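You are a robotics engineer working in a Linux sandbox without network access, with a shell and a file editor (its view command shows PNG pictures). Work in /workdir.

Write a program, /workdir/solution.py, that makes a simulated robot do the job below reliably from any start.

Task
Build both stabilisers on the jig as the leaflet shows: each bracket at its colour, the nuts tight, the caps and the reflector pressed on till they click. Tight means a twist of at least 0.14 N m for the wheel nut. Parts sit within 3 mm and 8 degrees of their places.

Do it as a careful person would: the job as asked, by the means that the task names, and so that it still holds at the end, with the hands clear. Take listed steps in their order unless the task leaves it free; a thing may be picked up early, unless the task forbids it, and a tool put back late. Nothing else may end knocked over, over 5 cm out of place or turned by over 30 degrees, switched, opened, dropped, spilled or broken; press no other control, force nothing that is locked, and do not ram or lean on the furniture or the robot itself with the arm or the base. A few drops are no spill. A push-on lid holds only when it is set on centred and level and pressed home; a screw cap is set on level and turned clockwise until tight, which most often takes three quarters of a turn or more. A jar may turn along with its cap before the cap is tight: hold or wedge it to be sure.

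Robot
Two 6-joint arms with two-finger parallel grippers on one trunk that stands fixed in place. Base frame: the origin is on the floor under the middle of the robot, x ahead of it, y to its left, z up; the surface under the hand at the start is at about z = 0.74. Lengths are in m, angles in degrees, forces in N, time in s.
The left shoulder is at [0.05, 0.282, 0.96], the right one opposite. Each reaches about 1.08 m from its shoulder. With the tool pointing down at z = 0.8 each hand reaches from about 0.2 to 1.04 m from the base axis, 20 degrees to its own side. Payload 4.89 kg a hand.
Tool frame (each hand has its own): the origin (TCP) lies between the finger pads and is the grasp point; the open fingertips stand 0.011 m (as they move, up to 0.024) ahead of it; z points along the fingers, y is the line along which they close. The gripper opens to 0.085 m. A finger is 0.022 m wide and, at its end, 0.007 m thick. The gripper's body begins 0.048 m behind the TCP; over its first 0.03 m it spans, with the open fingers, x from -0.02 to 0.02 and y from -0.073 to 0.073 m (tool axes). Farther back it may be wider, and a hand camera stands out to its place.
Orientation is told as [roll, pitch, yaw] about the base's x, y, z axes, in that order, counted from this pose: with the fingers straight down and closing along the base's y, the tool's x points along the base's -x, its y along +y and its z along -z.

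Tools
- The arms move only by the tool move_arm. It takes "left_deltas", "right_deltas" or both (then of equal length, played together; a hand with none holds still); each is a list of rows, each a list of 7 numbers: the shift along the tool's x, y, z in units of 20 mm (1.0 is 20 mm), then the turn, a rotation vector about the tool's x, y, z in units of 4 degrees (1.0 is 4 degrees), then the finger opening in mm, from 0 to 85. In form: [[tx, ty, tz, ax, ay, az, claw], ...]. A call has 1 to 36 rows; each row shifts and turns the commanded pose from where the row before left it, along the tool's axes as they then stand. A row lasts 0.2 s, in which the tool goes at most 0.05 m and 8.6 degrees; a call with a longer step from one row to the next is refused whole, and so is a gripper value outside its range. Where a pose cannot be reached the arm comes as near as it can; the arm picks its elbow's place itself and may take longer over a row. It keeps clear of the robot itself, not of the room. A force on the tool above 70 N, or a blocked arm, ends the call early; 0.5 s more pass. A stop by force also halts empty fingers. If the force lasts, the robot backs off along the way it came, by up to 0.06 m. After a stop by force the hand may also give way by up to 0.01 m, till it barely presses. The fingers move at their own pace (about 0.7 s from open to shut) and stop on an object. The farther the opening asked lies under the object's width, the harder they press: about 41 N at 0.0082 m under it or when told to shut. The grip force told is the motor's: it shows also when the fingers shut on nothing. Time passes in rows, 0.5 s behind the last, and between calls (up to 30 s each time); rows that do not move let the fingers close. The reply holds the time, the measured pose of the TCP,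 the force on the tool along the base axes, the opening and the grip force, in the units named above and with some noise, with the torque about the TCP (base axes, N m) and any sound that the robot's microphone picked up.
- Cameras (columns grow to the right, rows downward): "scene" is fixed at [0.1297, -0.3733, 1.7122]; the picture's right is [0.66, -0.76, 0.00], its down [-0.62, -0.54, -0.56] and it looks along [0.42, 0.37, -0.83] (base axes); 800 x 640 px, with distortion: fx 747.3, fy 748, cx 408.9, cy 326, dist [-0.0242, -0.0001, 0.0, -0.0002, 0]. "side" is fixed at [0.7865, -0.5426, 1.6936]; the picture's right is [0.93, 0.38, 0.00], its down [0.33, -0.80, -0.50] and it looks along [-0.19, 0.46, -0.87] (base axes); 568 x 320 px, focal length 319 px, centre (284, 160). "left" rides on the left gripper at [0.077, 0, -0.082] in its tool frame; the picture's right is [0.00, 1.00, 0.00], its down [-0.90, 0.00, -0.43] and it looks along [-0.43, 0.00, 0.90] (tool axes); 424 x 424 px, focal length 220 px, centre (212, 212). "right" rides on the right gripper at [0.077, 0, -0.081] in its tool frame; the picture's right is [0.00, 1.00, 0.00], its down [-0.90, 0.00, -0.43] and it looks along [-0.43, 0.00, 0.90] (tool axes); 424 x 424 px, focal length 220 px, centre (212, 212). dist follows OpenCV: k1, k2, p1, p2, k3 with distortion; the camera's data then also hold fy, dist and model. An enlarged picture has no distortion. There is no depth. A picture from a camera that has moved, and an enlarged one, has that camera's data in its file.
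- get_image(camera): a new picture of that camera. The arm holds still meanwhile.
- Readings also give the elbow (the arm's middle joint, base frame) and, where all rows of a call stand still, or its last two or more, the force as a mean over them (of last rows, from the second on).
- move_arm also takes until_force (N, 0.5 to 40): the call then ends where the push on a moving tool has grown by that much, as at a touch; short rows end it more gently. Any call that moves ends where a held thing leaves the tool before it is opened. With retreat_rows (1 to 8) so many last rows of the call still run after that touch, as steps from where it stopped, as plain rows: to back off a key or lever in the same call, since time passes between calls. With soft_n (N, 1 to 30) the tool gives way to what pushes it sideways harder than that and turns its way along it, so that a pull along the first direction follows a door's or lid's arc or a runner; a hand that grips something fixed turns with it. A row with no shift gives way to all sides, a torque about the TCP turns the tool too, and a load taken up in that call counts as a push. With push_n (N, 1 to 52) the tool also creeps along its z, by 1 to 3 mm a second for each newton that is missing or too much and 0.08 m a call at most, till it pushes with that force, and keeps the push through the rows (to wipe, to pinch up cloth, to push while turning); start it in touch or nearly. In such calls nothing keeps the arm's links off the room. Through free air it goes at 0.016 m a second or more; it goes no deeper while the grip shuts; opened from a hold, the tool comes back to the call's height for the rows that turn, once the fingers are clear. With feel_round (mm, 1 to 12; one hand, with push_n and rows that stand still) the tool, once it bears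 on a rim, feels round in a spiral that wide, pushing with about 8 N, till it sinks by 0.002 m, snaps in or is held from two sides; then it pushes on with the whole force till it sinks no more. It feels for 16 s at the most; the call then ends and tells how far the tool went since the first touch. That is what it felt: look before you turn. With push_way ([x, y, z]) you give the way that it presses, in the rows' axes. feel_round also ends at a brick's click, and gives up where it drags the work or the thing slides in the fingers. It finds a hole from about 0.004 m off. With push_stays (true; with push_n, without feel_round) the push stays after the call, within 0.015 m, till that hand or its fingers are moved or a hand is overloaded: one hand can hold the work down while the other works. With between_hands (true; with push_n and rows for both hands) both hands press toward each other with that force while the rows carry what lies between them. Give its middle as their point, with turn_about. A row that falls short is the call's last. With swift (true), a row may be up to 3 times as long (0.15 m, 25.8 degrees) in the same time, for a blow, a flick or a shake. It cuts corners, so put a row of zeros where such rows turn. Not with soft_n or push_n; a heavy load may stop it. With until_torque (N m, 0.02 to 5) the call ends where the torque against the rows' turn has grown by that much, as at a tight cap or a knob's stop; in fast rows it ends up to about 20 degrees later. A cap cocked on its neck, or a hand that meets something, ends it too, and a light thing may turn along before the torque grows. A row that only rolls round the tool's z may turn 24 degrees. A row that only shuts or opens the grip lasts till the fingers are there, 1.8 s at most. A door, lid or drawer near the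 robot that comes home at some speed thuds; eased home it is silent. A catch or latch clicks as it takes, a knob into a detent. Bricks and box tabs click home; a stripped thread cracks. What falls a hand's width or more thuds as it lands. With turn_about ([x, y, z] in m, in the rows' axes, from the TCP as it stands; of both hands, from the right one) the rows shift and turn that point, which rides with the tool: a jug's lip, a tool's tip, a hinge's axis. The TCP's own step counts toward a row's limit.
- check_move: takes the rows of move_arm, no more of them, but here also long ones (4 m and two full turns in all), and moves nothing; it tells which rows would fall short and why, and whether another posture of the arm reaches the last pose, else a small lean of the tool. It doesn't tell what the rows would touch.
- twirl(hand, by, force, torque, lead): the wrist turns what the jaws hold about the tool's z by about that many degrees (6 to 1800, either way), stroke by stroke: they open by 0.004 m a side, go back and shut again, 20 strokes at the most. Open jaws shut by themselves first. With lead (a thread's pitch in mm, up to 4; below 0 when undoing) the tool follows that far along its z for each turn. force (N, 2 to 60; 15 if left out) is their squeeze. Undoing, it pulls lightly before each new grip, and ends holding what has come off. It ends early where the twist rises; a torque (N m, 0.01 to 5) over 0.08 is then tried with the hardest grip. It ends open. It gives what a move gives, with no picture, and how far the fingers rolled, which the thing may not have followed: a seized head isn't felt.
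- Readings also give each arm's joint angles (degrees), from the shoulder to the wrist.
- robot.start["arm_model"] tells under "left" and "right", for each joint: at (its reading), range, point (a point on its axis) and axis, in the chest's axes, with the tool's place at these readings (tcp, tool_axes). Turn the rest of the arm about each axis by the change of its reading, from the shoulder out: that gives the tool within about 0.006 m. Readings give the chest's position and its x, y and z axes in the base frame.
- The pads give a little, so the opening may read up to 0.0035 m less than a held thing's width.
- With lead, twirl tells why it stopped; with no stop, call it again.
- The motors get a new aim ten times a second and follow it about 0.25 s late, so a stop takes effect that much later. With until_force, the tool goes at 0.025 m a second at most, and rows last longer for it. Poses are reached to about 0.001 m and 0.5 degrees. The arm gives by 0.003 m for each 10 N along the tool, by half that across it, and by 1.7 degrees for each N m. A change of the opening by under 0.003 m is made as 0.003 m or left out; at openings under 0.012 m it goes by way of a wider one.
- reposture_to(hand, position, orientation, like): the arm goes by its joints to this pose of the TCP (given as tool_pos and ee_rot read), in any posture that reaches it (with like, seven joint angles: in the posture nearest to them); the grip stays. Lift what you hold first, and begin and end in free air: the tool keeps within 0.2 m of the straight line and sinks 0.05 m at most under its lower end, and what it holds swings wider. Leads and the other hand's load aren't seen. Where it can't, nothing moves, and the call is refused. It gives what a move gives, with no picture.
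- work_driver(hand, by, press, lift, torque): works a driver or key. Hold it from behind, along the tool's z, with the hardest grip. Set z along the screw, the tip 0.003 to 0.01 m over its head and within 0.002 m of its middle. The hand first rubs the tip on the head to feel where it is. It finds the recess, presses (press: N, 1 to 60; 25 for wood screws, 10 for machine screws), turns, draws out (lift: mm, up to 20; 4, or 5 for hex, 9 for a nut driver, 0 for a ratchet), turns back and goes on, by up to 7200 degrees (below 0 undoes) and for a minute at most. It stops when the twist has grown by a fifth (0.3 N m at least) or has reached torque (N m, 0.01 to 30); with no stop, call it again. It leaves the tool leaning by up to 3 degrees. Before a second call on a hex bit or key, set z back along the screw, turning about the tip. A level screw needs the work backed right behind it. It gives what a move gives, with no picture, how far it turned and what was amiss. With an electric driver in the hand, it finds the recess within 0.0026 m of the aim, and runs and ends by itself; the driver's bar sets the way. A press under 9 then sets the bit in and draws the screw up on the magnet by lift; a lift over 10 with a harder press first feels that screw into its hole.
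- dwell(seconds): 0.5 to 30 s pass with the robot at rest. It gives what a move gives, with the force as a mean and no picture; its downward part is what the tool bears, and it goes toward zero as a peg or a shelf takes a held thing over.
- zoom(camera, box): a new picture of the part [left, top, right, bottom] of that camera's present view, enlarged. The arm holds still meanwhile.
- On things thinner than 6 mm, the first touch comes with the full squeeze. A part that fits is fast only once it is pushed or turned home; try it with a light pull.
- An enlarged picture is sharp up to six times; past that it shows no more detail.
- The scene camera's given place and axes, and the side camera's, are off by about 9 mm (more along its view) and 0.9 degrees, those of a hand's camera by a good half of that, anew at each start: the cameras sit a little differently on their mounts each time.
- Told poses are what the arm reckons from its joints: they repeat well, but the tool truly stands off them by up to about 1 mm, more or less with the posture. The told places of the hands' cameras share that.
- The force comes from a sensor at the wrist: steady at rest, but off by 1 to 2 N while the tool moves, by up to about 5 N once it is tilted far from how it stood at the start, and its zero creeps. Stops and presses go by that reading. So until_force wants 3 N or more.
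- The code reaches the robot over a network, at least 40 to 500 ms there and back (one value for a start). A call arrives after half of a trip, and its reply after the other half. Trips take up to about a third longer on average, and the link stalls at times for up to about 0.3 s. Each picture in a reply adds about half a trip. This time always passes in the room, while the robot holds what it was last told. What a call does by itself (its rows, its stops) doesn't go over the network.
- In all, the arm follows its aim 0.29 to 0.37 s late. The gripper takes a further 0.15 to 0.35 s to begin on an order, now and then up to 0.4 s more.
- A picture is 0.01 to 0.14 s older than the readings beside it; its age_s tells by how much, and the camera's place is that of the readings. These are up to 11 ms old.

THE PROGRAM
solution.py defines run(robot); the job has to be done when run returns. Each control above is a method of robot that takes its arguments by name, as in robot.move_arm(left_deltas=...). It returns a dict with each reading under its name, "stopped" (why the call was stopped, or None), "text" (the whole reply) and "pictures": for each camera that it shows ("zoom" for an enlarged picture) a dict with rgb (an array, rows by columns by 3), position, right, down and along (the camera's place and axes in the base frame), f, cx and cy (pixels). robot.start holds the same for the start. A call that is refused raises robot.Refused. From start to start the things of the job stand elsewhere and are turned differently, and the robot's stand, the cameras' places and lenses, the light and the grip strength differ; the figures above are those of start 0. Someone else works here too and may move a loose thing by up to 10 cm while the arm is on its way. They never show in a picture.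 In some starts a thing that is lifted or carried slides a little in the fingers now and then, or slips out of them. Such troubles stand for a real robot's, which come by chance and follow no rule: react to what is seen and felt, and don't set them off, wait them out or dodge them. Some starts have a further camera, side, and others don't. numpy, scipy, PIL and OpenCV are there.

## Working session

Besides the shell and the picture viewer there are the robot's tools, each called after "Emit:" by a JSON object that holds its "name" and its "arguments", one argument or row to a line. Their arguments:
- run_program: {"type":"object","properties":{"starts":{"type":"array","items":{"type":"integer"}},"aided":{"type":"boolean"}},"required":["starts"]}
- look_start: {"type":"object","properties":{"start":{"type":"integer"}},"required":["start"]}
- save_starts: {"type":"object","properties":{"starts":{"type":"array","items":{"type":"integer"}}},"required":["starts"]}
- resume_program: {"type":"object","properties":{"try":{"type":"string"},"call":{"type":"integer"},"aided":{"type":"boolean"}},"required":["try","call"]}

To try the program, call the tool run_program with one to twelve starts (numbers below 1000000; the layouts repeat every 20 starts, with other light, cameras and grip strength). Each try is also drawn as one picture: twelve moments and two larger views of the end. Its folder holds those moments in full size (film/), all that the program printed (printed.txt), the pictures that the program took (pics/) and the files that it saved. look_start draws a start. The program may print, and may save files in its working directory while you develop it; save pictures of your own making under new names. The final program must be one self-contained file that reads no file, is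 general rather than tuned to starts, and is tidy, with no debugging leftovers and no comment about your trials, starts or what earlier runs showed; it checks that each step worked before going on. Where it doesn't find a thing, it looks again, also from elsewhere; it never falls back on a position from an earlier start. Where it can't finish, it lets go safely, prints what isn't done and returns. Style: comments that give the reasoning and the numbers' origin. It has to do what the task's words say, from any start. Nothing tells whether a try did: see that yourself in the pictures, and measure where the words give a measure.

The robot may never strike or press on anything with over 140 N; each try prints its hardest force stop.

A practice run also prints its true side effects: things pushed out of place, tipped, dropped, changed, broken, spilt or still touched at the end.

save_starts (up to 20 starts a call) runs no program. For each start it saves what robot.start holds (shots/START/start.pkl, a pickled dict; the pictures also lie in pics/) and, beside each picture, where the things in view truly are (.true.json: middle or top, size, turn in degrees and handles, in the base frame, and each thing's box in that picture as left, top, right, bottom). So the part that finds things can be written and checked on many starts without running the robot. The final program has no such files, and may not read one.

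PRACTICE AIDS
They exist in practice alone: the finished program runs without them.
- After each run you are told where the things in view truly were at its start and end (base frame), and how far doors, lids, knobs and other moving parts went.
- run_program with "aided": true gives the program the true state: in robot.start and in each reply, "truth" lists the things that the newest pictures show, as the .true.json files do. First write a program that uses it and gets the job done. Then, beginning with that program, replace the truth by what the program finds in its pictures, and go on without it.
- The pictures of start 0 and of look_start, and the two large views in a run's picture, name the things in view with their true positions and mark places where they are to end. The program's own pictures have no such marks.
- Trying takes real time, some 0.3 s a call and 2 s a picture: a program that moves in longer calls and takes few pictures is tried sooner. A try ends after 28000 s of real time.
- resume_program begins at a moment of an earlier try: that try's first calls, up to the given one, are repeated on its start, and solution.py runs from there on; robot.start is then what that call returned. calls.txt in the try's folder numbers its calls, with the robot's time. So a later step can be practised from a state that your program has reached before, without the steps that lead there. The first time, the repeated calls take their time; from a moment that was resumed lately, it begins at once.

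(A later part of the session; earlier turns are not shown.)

```bash
cd /workdir && wc -l src/*.py && ls exp runs
```

```text
   17 src/a_head.py
  286 src/b_geom.py
  190 src/c_shapes.py
  158 src/d_vision.py
  244 src/e_find.py
  255 src/f_arm.py
  172 src/g_plan.py
  155 src/h_hands.py
  153 src/j_job.py
 1630 total
exp:
all.sh
base.py
c1.py
c2.py
c3.py
calib0.py
d1.py
d2.py
d3.py
d4.py
dev.py
l1.py
log.sh
m0.py
m1.py
m2.py
m3.py
m4.py
m5.py
mont.py
o1.py
p1.py
p2.py
p3.py
p4.py
stub0.py
sv.py
sw.py
t1.py
t2.py
t3.py
v1.py
v2.py
v3.py
wrap.py

runs:
001_start0
003_start0
004_start0
005_start0
006_start0
007_start0
008_start0
009_start0
010_start0
011_start0
012_start0
012_start5
013_start0
013_start1
013_start2
013_start3
013_start4
013_start5
013_start6
013_start7
013_start8
013_start9
014_start10
014_start11
014_start12
014_start13
014_start14
014_start15
014_start16
014_start17
014_start18
014_start19
```

```bash
cd /workdir && cat src/a_head.py src/b_geom.py src/c_shapes.py
```

```text
"""Build both stabilisers on the jig, in the order of the leaflet.

Every thing on the bench has a model of a few boxes and tubes.  The same model serves to measure
its pose (its edges are fitted to enlarged hand-camera pictures), to tell what it hides, and to keep
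the gripper clear of it.  Each step looks, grips, measures the part in the fingers, sets it on by
feel, and looks again to check.  Lengths are in mm, angles in degrees, poses are 4 x 4 matrices in
the base frame.
"""
import functools
import itertools
from collections import namedtuple

import cv2
import numpy as np
from scipy.optimize import least_squares
from scipy.spatial.transform import Rotation


# ------------------------------------------------------------------------------------ geometry

X, Y, Z = np.eye(3)


def vec(*values):
    return np.array(values, float)


def unit(v):
    return v / np.maximum(np.linalg.norm(v, axis=-1, keepdims=True), 1e-12)


def rot(axis, degrees=1.0):
    """Rotation by the vector axis * degrees."""
    return Rotation.from_rotvec(np.asarray(axis, float) * degrees, degrees=True).as_matrix()


def rotvec(R):
    return Rotation.from_matrix(R).as_rotvec(degrees=True)


def pose(p=(0, 0, 0), R=np.eye(3)):
    T = np.eye(4)
    T[:3, :3], T[:3, 3] = R, p
    return T


def flat_pose(x, y, z, yaw=0.0):
    return pose((x, y, z), rot(Z, yaw))


def inv(T):
    return pose(-T[:3, :3].T @ T[:3, 3], T[:3, :3].T)


def apply(T, points):
    return np.asarray(points, float) @ T[:3, :3].T + T[:3, 3]


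def shifted(T, by):
    return pose(T[:3, 3] + by, T[:3, :3])


def turned(T, R, about):
    """T turned by R (base axes) about a point."""
    return pose(about + R @ (T[:3, 3] - about), R @ T[:3, :3])


def angle(a, b):
    return np.degrees(np.arccos(np.clip(unit(a) @ unit(b), -1, 1)))


def aligning(a, b):
    """The least rotation that takes direction a to direction b."""
    axis = np.cross(a, b)
    if np.linalg.norm(axis) < 1e-9:
        axis = np.cross(a, X if abs(a[0]) < 0.9 else Y)
    return rot(unit(axis), angle(a, b))


def heading(v):
    return np.degrees(np.arctan2(v[1], v[0]))


def way(degrees):
    return vec(np.cos(np.radians(degrees)), np.sin(np.radians(degrees)), 0)


def wrap(degrees, period=360.0):
    return (degrees + period / 2) % period - period / 2


def apart(a, b):
    """Distance seen from above."""
    return np.linalg.norm(np.asarray(a)[..., :2] - np.asarray(b)[..., :2], axis=-1)


def slab(origin, ray, low, high):
    """Ray parameters between which one coordinate lies in low..high."""
    ray = np.where(np.abs(ray) < 1e-9, 1e-9, ray)
    a, b = (low - origin) / ray, (high - origin) / ray
    return np.minimum(a, b), np.maximum(a, b)


def centres(count):
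    """The middles of so many equal parts of -1..1."""
    return (2 * np.arange(count) + 1) / count - 1


SKIN = 0.25  # solids are thinned by this much as screens, so that they don't hide their own edges


class Box:
    def __init__(self, x, y, z, frame=np.eye(4), colour=None):
        low, high = np.sort(np.array([x, y, z], float), axis=1).T
        self.frame, self.half, self.colour = frame @ pose((low + high) / 2), (high - low) / 2, colour
        self.back = inv(self.frame)

    def distance(self, points):
        d = np.abs(apply(self.back, points)) - self.half
        return np.linalg.norm(np.maximum(d, 0), axis=-1) + np.minimum(d.max(axis=-1), 0)

    def hides(self, points, eye, skin):
        p = apply(self.back, points)
        near, far = slab(p, apply(self.back, eye) - p, skin - self.half, self.half - skin)
        return np.maximum(near.max(axis=1), 0) < np.minimum(far.min(axis=1), 1)

    def corners(self):
        return apply(self.frame, np.array(list(itertools.product((-1, 1), repeat=3))) * self.half)

    def wires(self):
        c = self.corners()
        return [line(c[i], c[i | bit]) for bit in (1, 2, 4) for i in range(8) if not i & bit]

    def skin_points(self, step):
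        axes = [np.linspace(-h, h, int(np.ceil(2 * h / step)) + 1) for h in self.half]
        grid = np.stack(np.meshgrid(*axes), axis=-1).reshape(-1, 3)
        return apply(self.frame, grid[(np.abs(grid) > self.half - 1e-6).any(axis=1)])

    def patches(self, step):
        """Rows of middle, and normal times area, that tile the surface."""
        counts, rows = np.maximum(np.round(2 * self.half / step), 1), []
        for face, sign in itertools.product(range(3), (1, -1)):
            axes = [[sign * h] if i == face else h * centres(n) for i, (h, n) in enumerate(zip(self.half, counts))]
            grid = apply(self.frame, np.stack(np.meshgrid(*axes), axis=-1).reshape(-1, 3))
            area = 4 * np.prod(np.delete(self.half, face)) / len(grid)
            rows.append(np.hstack([grid, np.tile(sign * area * self.frame[:3, face], (len(grid), 1))]))
        return np.vstack(rows)


class Tube:
    """A hollow or (bore 0) solid cylinder along z; sizes are radii."""

    def __init__(self, bore, radius, z0, z1, at=(0, 0), colour=None):
        self.bore, self.radius, self.z0, self.z1, self.at, self.colour = bore, radius, z0, z1, vec(*at, 0), colour

    def distance(self, points):
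        p = points - self.at
        r = np.hypot(p[..., 0], p[..., 1])
        dr = np.maximum(r - self.radius, self.bore - r) if self.bore else r - self.radius
        dz = np.maximum(p[..., 2] - self.z1, self.z0 - p[..., 2])
        return np.hypot(np.maximum(dr, 0), np.maximum(dz, 0)) + np.minimum(np.maximum(dr, dz), 0)

    def hides(self, points, eye, skin):
        p, ray = points - self.at, eye - points
        a, b = (ray[:, :2] ** 2).sum(axis=1) + 1e-9, (p[:, :2] * ray[:, :2]).sum(axis=1)

        def within(radius):
            root = np.sqrt(np.maximum(b * b - a * ((p[:, :2] ** 2).sum(axis=1) - radius ** 2), 0))
            return (-b - root) / a, (-b + root) / a

        (t0, t1), (s0, s1) = within(self.radius - skin), slab(p[:, 2], ray[:, 2], self.z0 + skin, self.z1 - skin)
        t0, t1 = np.maximum(np.maximum(t0, s0), 0), np.minimum(np.minimum(t1, s1), 1)
        if not self.bore:
            return t0 < t1
        h0, h1 = within(self.bore + skin)
        return (t0 < t1) & ((t0 < h0) | (t1 > h1))

    def corners(self):
        r = self.radius
        return self.at + np.array(list(itertools.product((-r, r), (-r, r), (self.z0, self.z1))))

    def skin_points(self, step):
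        heights = np.linspace(self.z0, self.z1, int(np.ceil((self.z1 - self.z0) / step)) + 1)
        count = max(8, int(2 * np.pi * self.radius / step))
        rings = [circle(self.radius, z, self.at[:2], count) for z in heights]
        return np.vstack(rings + [circle(self.bore + 0.5, z, self.at[:2], 8) for z in (self.z0, self.z1)])[:, :3]

    def patches(self, step):
        """As for a box.  A deep bore counts as filled, since one sees its wall."""
        length, rows = self.z1 - self.z0, []
        bore = self.bore if length < 2 * self.bore else 0

        def ring(radius, z, width, normal):
            points = circle(radius, z, count=max(5, round(2 * np.pi * radius / step)))[:, :3]
            normals = unit(points * (1, 1, 0)) if normal is None else np.tile(normal, (len(points), 1))
            rows.append(np.hstack([points + self.at, normals * 2 * np.pi * radius * width / len(points)]))

        count = max(1, round(length / step))
        for z in self.z0 + length * (1 + centres(count)) / 2:
            ring(self.radius, z, length / count, None)
        count = max(1, round((self.radius - bore) / step))
        for radius in bore + (self.radius - bore) * (1 + centres(count)) / 2:
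            ring(radius, self.z0, (self.radius - bore) / count, -Z)
            ring(radius, self.z1, (self.radius - bore) / count, Z)
        return np.vstack(rows)


def line(a, b, step=2.0):
    """Samples of an edge: rows of point and tangent."""
    a, b = np.asarray(a, float), np.asarray(b, float)
    count = max(2, round(np.linalg.norm(b - a) / step))
    points = a + np.outer((np.arange(count) + 0.5) / count, b - a)
    return np.hstack([points, np.tile(unit(b - a), (count, 1))])


def outline(corners, step=2.0):
    return np.vstack([line(a, b, step) for a, b in zip(corners, np.roll(corners, -1, axis=0))])


def rectangle(x, y, z, step=2.0):
    return outline([(x[0], y[0], z), (x[1], y[0], z), (x[1], y[1], z), (x[0], y[1], z)], step)


def circle(radius, z, at=(0, 0), count=40, arc=(0, 360)):
    t = np.radians(arc[0] + (np.arange(count) + 0.5) / count * (arc[1] - arc[0]))
    c, s = np.cos(t), np.sin(t)
    return np.column_stack([at[0] + radius * c, at[1] + radius * s, z + 0 * t, -s, c, 0 * t])


class Shape:
    """Solids, sharp edges, barrels (radius, z0, z1) whose outline depends on the viewpoint, and a
    backdrop: solids that stand for what is seen right beside it."""

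    def __init__(self, solids, edges=(), barrels=(), backdrop=()):
        self.solids, self.barrels, self.backdrop = solids, barrels, backdrop
        self.edges = np.vstack([np.zeros((0, 6)), *edges])
        corners = np.vstack([s.corners() for s in solids])
        self.middle = (corners.min(axis=0) + corners.max(axis=0)) / 2
        self.extent = np.ptp(corners, axis=0)
        self.radius = np.linalg.norm(self.extent) / 2

    def skin(self):
        return np.vstack([s.skin_points(np.clip(self.radius / 8, 3, 6)) for s in self.solids])

    def paint(self):
        """Some 400 patches on the coloured faces, and their colours."""
        painted = [s for s in (*self.solids, *self.backdrop) if s.colour]
        step = np.sqrt(sum(np.linalg.norm(s.patches(50)[:, 3:], axis=1).sum() for s in painted) / 400)
        patches, colours = [], []
        for solid in painted:
            rows = solid.patches(step)
            outside = rows[:, :3] + 0.1 * unit(rows[:, 3:])
            patches.append(rows[np.min([s.distance(outside) for s in self.solids], axis=0) > 0])
            colours += [solid.colour] * len(patches[-1])
        return np.vstack(patches), colours

    def edges_from(self, eye):
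        edges, reach = [self.edges], np.hypot(eye[0], eye[1])
        for radius, z0, z1 in self.barrels:
            if reach > radius:
                for side in (-1, 1):
                    foot = radius * way(heading(eye) + side * np.degrees(np.arccos(radius / reach)))
                    edges.append(line(foot + z0 * Z, foot + z1 * Z, 1.5))
        return np.vstack(edges)


class Body:
    """A shape at a pose."""

    def __init__(self, kind, T, shape=None):
        self.kind, self.T, self.shape = kind, T, shape or SHAPES[kind]
        self.score = 0.0

    @property
    def middle(self):
        return apply(self.T, self.shape.middle)

    @property
    def axis(self):
        return self.T[:3, 2]

    def outline(self):
        """A few points around it, to frame a picture."""
        return apply(self.T, self.shape.skin[::7])

    def at(self, T):
        return Body(self.kind, T, self.shape)

    def distance(self, points):
        local = apply(inv(self.T), points)
        return np.min([s.distance(local) for s in self.shape.solids], axis=0)

    def hides(self, points, eye, skin=SKIN):
        rays, to_middle = unit(points - eye), self.middle - eye
        hidden = np.linalg.norm(np.cross(rays, to_middle), axis=1) < self.shape.radius + abs(skin)
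        if hidden.any():
            back = inv(self.T)
            local, local_eye = apply(back, points[hidden]), apply(back, eye)
            hidden[hidden] = np.any([s.hides(local, local_eye, skin) for s in self.shape.solids], axis=0)
        return hidden


# ------------------------------------------------------------------------------------ the things on the bench
# All sizes were measured in enlarged pictures from several sides.  A part's z axis points up when it
# is mounted, and its origin lies on that axis in its lowest face unless said otherwise.

TABLE = 740.0
BOLT_LENGTH, BOLT_HEAD, SHANK = 70.0, 6.4, 5.0
STATION_Y = 75.0  # the two pockets lie this far to either side of the jig's origin
BLOCK_TOP, POCKET_FLOOR = 55.0, 48.4  # over the table
PLATE, STEP_DOWN = 4.0, 40.0  # thickness of a bracket, and how much lower its foot lies
REFLECTOR_X = -110.0  # the small hole in the red bracket's foot


def ring_shape(bore, radius, height, colour):
    edges = [circle(r, z) for r in (bore, radius) for z in (0, height)]
    return Shape([Tube(bore, radius, 0, height, colour=colour)], edges, [(radius, 0.5, height - 0.5)] if height > 5 else [])


def hex_corners(z):
    return [17 / np.sqrt(3) * way(a) + z * Z for a in range(0, 360, 60)]


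def hex_edges(z0, z1):
    return [outline(hex_corners(z0), 1.5), outline(hex_corners(z1), 1.5), *map(line, hex_corners(z0), hex_corners(z1))]


def bolt_shape():
    """Three crossed boxes make the head, with its corners on the x axis."""
    head = [Box((-4.9, 4.9), (-8.5, 8.5), (0, BOLT_HEAD), flat_pose(0, 0, 0, a)) for a in (0, 60, 120)]
    tip = BOLT_LENGTH - 1.4  # the chamfer begins here
    solids = [*head, Tube(0, 8.5, 0, BOLT_HEAD, colour="dark"), Tube(0, 4.9, 0, tip, colour="dark"), Tube(0, 3.6, 0, BOLT_LENGTH)]
    return Shape(solids, [*hex_edges(0, BOLT_HEAD), circle(4.85, tip)], [(4.85, BOLT_HEAD + 1, tip - 1)])


def nut_shape():
    walls = [Box((-4.9, 4.9), (5.4, 8.5), (0, 10), flat_pose(0, 0, 0, a)) for a in range(0, 360, 60)]
    return Shape([Tube(5.4, 8.5, 0, 10, colour="light"), *walls], [*hex_edges(0, 10), *(circle(5.5, z, count=30) for z in (0, 10))])


def wheel_shape():
    solids = [Tube(7.8, 16, 0, 30, colour="light"), Tube(7.8, 20, 0, 22, colour="light"), Tube(20, 46, 8, 14),
              Tube(45.7, 51, 0, 21, colour="light"), Tube(51, 57, 0, 21, colour="dark"), Tube(51, 62.3, 4, 16.6, colour="dark")]
    edges = [circle(7.8, 30), circle(16, 30, count=60), circle(7.8, 0), circle(20, 0, count=60)]
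    for face, tread in ((21, 16.6), (0, 4)):
        edges += [circle(51, face, count=120), circle(45.7, face, count=60), circle(62.2, tread, count=90)]
    return Shape(solids, edges, [(16, 23, 29)])


def cap_shape():
    solids = [Tube(16, 19.5, 0, 21, colour="pink"), Tube(0, 18, 20, 24.5, colour="pink"), Tube(0, 10, 24, 27, colour="pink")]
    return Shape(solids, [circle(18.05, 24.5, count=60), circle(19.45, 0, count=60), circle(16.1, 0, count=60)], [(19.5, 1, 21)])


def reflector_shape():
    """Origin under the disc, where the stem begins."""
    return Shape([Tube(0, 15.9, 0, 4.8, colour="dark"), Tube(0, 14.9, 4, 8.9, colour="red"), Tube(0, 3.6, -7, 0, colour="dark")],
                 [circle(15.9, 0.2, count=50), circle(14.95, 5, count=50), circle(14.85, 8.9, count=50), circle(3.5, -6.9, count=12)],
                 [(16, 0.5, 4.5), (15, 5.5, 8.5), (3.6, -6, -1)])


SLOPE = pose((-90.6, 0, PLATE - STEP_DOWN), rot(Y, -45))  # on the bracket's upper face, x up the slope


def bracket_shape(colour):
    """Origin under the bolt hole; the foot lies towards -x."""
    top, foot, across, band = PLATE, PLATE - STEP_DOWN, (-13, 13), (10.2, 46.8)
    solids = [Box((-50.6, 16), across, (0, top), colour="light"), Box((-158, -90.6), across, (foot - PLATE, foot), colour="light")]
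    solids += [Box(x, across, (-PLATE, 0), SLOPE, c) for x, c in (((0, band[0]), "light"), (band, colour), ((band[1], 56.6), "light"))]
    side = [(16, top), (-50.6, top), (-90.6, foot), (-158, foot)]
    under = [(16, 0), (-48.9, 0), (-88.9, foot - PLATE), (-158, foot - PLATE)]
    edges = [outline([(x, 13, z) for x, z in face] + [(x, -13, z) for x, z in face[::-1]], 3) for face in (side, under)]
    for down in (0, PLATE):
        edges += [circle(5.55, top - down, count=30), circle(5, foot - down, (-147, 0), 12, (90, 270)),
                  circle(5, foot - down, (-136.2, 0), 12, (-90, 90))]
        edges += [line(apply(SLOPE, (x, -13, -down)), apply(SLOPE, (x, 13, -down)), 1.5) for x in band]
        edges += [circle(4, foot - down, (REFLECTOR_X, 0), 20)] if colour == "red" else []
    return Shape(solids, edges)


def surround(x, y, colour):
    """Strips of the table around a rectangle."""
    (x0, x1), (y0, y1) = sorted(x), sorted(y)
    strips = [((x0 - 16, x0), y), ((x1, x1 + 16), y), (x, (y0 - 16, y0)), (x, (y1, y1 + 16))]
    return [Box(*strip, (-1, 0), colour=colour) for strip in strips]


def stand_shape():
    """The wooden rest of a bracket; origin on the table under the bolt hole of a bracket that lies on it."""
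    block = Box((-41, -7), (-9, 9), (8, 48), colour="pale")
    x, y = (-162, -2), (-20, 20)
    return Shape([Box(x, y, (0, 8), colour="pale"), block], [rectangle(x, y, 8, 3), *block.wires()], backdrop=surround(x, y, "table"))


def jig_shape():
    """Origin on the table midway between the pockets, x away from the rails."""
    solids, edges = [Box((-165, 28), (-119, 119), (0, 8), colour="pale")], [rectangle((-165, 28), (-119, 119), 8, 6)]
    blue = functools.partial(Box, colour="blue")
    for side, label in ((1, "green"), (-1, "red")):
        y, top = side * STATION_Y, BLOCK_TOP
        width = (y - 21, y + 21)
        solids += [blue((-40, 22), width, (8, POCKET_FLOOR)), blue((-40, -10.6), width, (8, top)), blue((10.6, 22), width, (8, top)),
                   Box((-150, -110), (19 * side, 49 * side), (7, 8.1), colour=label)]
        edges += [rectangle((-40, 22), width, top), rectangle((-40, 22), width, 8), rectangle((-150, -110), (19 * side, 49 * side), 8)]
        edges += [line((x, y - 8.8, top), (x, y + 8.8, top), 1) for x in (-10.6, 10.6)]
        for s in (1, -1):
            solids += [Box((-10.6, 10.6), (y + 8.8 * s, y + 21 * s), (8, top - 1.5)),
                       blue((-10.6, 10.6), (y + 10.3 * s, y + 21 * s), (8, top)),
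                       Box((-40, -20), (y + 13.5 * s, y + 21 * s), (top, top + 4)),
                       blue((-40, -20), (y + 15.6 * s, y + 21 * s), (top, top + 6))]
            edges += [rectangle((-40, -20), (y + 15.6 * s, y + 21 * s), top + 6), line((-10, y + 10.3 * s, top), (10, y + 10.3 * s, top))]
            edges += [line((x, y + 21 * s, 8), (x, y + 21 * s, top)) for x in (-40, 22)]
        for x in (-151, -95.5):  # the rails under the bracket's foot
            solids.append(blue((x - 4, x + 4), (y - 18.5, y + 18.5), (8, 15)))
            edges.append(rectangle((x - 4, x + 4), (y - 18.5, y + 18.5), 13))
        solids += [Tube(0, 6, 8, 12, (x, 109 * side), "dark") for x in (-153, 16)]  # screw heads
    return Shape(solids, edges)


BOARD_PLACES = {"bolt": [(0, 0, 10)], "washer": [(100, 0, 18), (0, 52, 18)], "nut": [(50, 52, 18)]}


def board_shape(side):
    """Origin on the table under the bolt's socket; x runs outwards, and y is mirrored on the right."""
    x, y = (-23, 174), (-25 * side, 77 * side)
    pegs = [Tube(10.5, 14.5, 10, 16), Tube(0, 4, 10, 16, (50, 0)), Tube(0, 4, 10, 16, (150, 0))]
    for px, py, top in BOARD_PLACES["washer"] + BOARD_PLACES["nut"]:
        pegs += [Tube(0, 7.5, 10, top, (px, py * side)), Tube(0, 4, top, 24, (px, py * side))]
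    if side < 0:
        pegs.append(Tube(4.2, 8.5, 10, 16, (150, -52)))  # a socket for the reflector's stem
    edges = [circle(r, peg.z1, peg.at[:2], round(3 * r)) for peg in pegs for r in (peg.bore, peg.radius) if r]
    solids = [Box(x, y, (0, 10), colour="pale"), Tube(0, 10.5, 9, 10.1, colour="dark"), *pegs]
    return Shape(solids, [rectangle(x, y, 10, 3), *edges], backdrop=surround(x, y, "table"))


def leaflet_shape():
    """An A3 sheet that leans back from a foot plate; origin in the middle of its lower edge."""
    lean, width = pose(R=rot(Y, 27)), (-210, 210)
    solids = [Box((0, 4), width, (0, 60), lean, "light"), Box((0, 4), width, (60, 297), lean), Box((2, 190), width, (0, 3)),
              Box((100, 190), (-150, 150), (0, 160))]
    edges = [line((0, -210, 0.5), (0, 210, 0.5), 5), *(line((0, y, 0), apply(lean, (0, y, 80)), 3) for y in width)]
    return Shape(solids, edges, backdrop=surround((0, 190), width, "wood"))


SHAPES = {
    "bolt": bolt_shape(), "nut": nut_shape(), "wheel": wheel_shape(), "cap": cap_shape(), "reflector": reflector_shape(),
    "washer": ring_shape(5.9, 14, 2, "light"), "spacer": ring_shape(6, 9.9, 12, "dark"), "bush": ring_shape(5.4, 7.45, 31, "brass"),
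    "green bracket": bracket_shape("green"), "red bracket": bracket_shape("red"), "stand": stand_shape(),
    "jig": jig_shape(), "board": board_shape(1), "mirrored board": board_shape(-1), "leaflet": leaflet_shape(),
}


# ------------------------------------------------------------------------------------ the gripper

PAD_HALF, PAD_LENGTH, PAD_THICK = 11.0, 37.5, 7.7

# What the hand's camera sees of the wide open pads: the dark inner face's outline, and the light flank.
PAD_EDGES = np.vstack([line(vec(*a) * (1, s, 1), vec(*b) * (1, s, 1), step) for s in (1, -1) for a, b, step in [
    ((-11, 42.5, -24), (-11, 42.5, 4), 1), ((-5, 42.5, 11), (5, 42.5, 11), 0.5), ((11, 43.95, -24), (11, 43.95, 4), 1),
    ((11, 50.45, -24), (11, 50.45, 4), 1), ((11, 44.6, -26.4), (11, 49.6, -26.4), 0.3)]])
SHAPES["pads"] = Shape([Box((-9, 9), (45 * s, 48 * s), (-24, 8)) for s in (1, -1)], [PAD_EDGES])


def fingertip(opening):
    """How far the fingertips stand ahead of the TCP: the links are 57.5 long, 37 out and 44 ahead when open."""
    return 11 - 44 + np.sqrt(57.5 ** 2 - (37 - (85.4 - opening) / 2) ** 2)


def link(a, b, half_width, half_thick):
    """A box between two points (y, z) of the plane in which the fingers close."""
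    a, b = vec(0, *a), vec(0, *b)
    return Box((-half_width, half_width), (-half_thick, half_thick), (-half_thick, np.linalg.norm(b - a) + half_thick),
               pose(a, aligning(Z, b - a)))


@functools.lru_cache(None)
def gripper_shape(opening, whole=True):
    """Pads, their backing, the links and the palm; the whole also has the wrist, a plug and the camera."""
    tip, y = fingertip(opening), opening / 2
    swing = np.arctan2(37, 44) - np.arctan2(y - 5.7, tip + 33)
    knuckle = (30.6 + 31.8 * np.cos(swing - 0.13), -83.5 + 31.8 * np.sin(swing - 0.13))
    solids = [Box((-PAD_HALF, PAD_HALF), (s * y, s * (y + PAD_THICK)), (tip - PAD_LENGTH, tip)) for s in (1, -1)]
    solids += [Box((-7.5, 7.5), (s * (y + PAD_THICK), s * (y + 13)), (tip - PAD_LENGTH, tip - 6.5)) for s in (1, -1)]
    for s in (1, -1):
        solids += [link((s * (y + 7.5), tip - 44.5), (s * (y + 25.5), tip - 51), 13.5, 6.5),
                   link((s * (y + 7.5), tip - 44.5), (s * 13.2, -77.5), 19.5, 6),
                   link((s * (y + 25.5), tip - 51), (s * knuckle[0], knuckle[1]), 13.5, 6.5)]
    solids += [Box((-16, 16), (-30, 30), (-70, -48)), Box((-20, 20), (-40, 40), (-100, -62))]
    if whole:
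        solids += [Tube(0, 39, -240, -95), Box((-56, -30), (-14, 14), (-128, -86)), Box((30, 100), (-14, 14), (-128, -82))]
    return Shape(solids)
```

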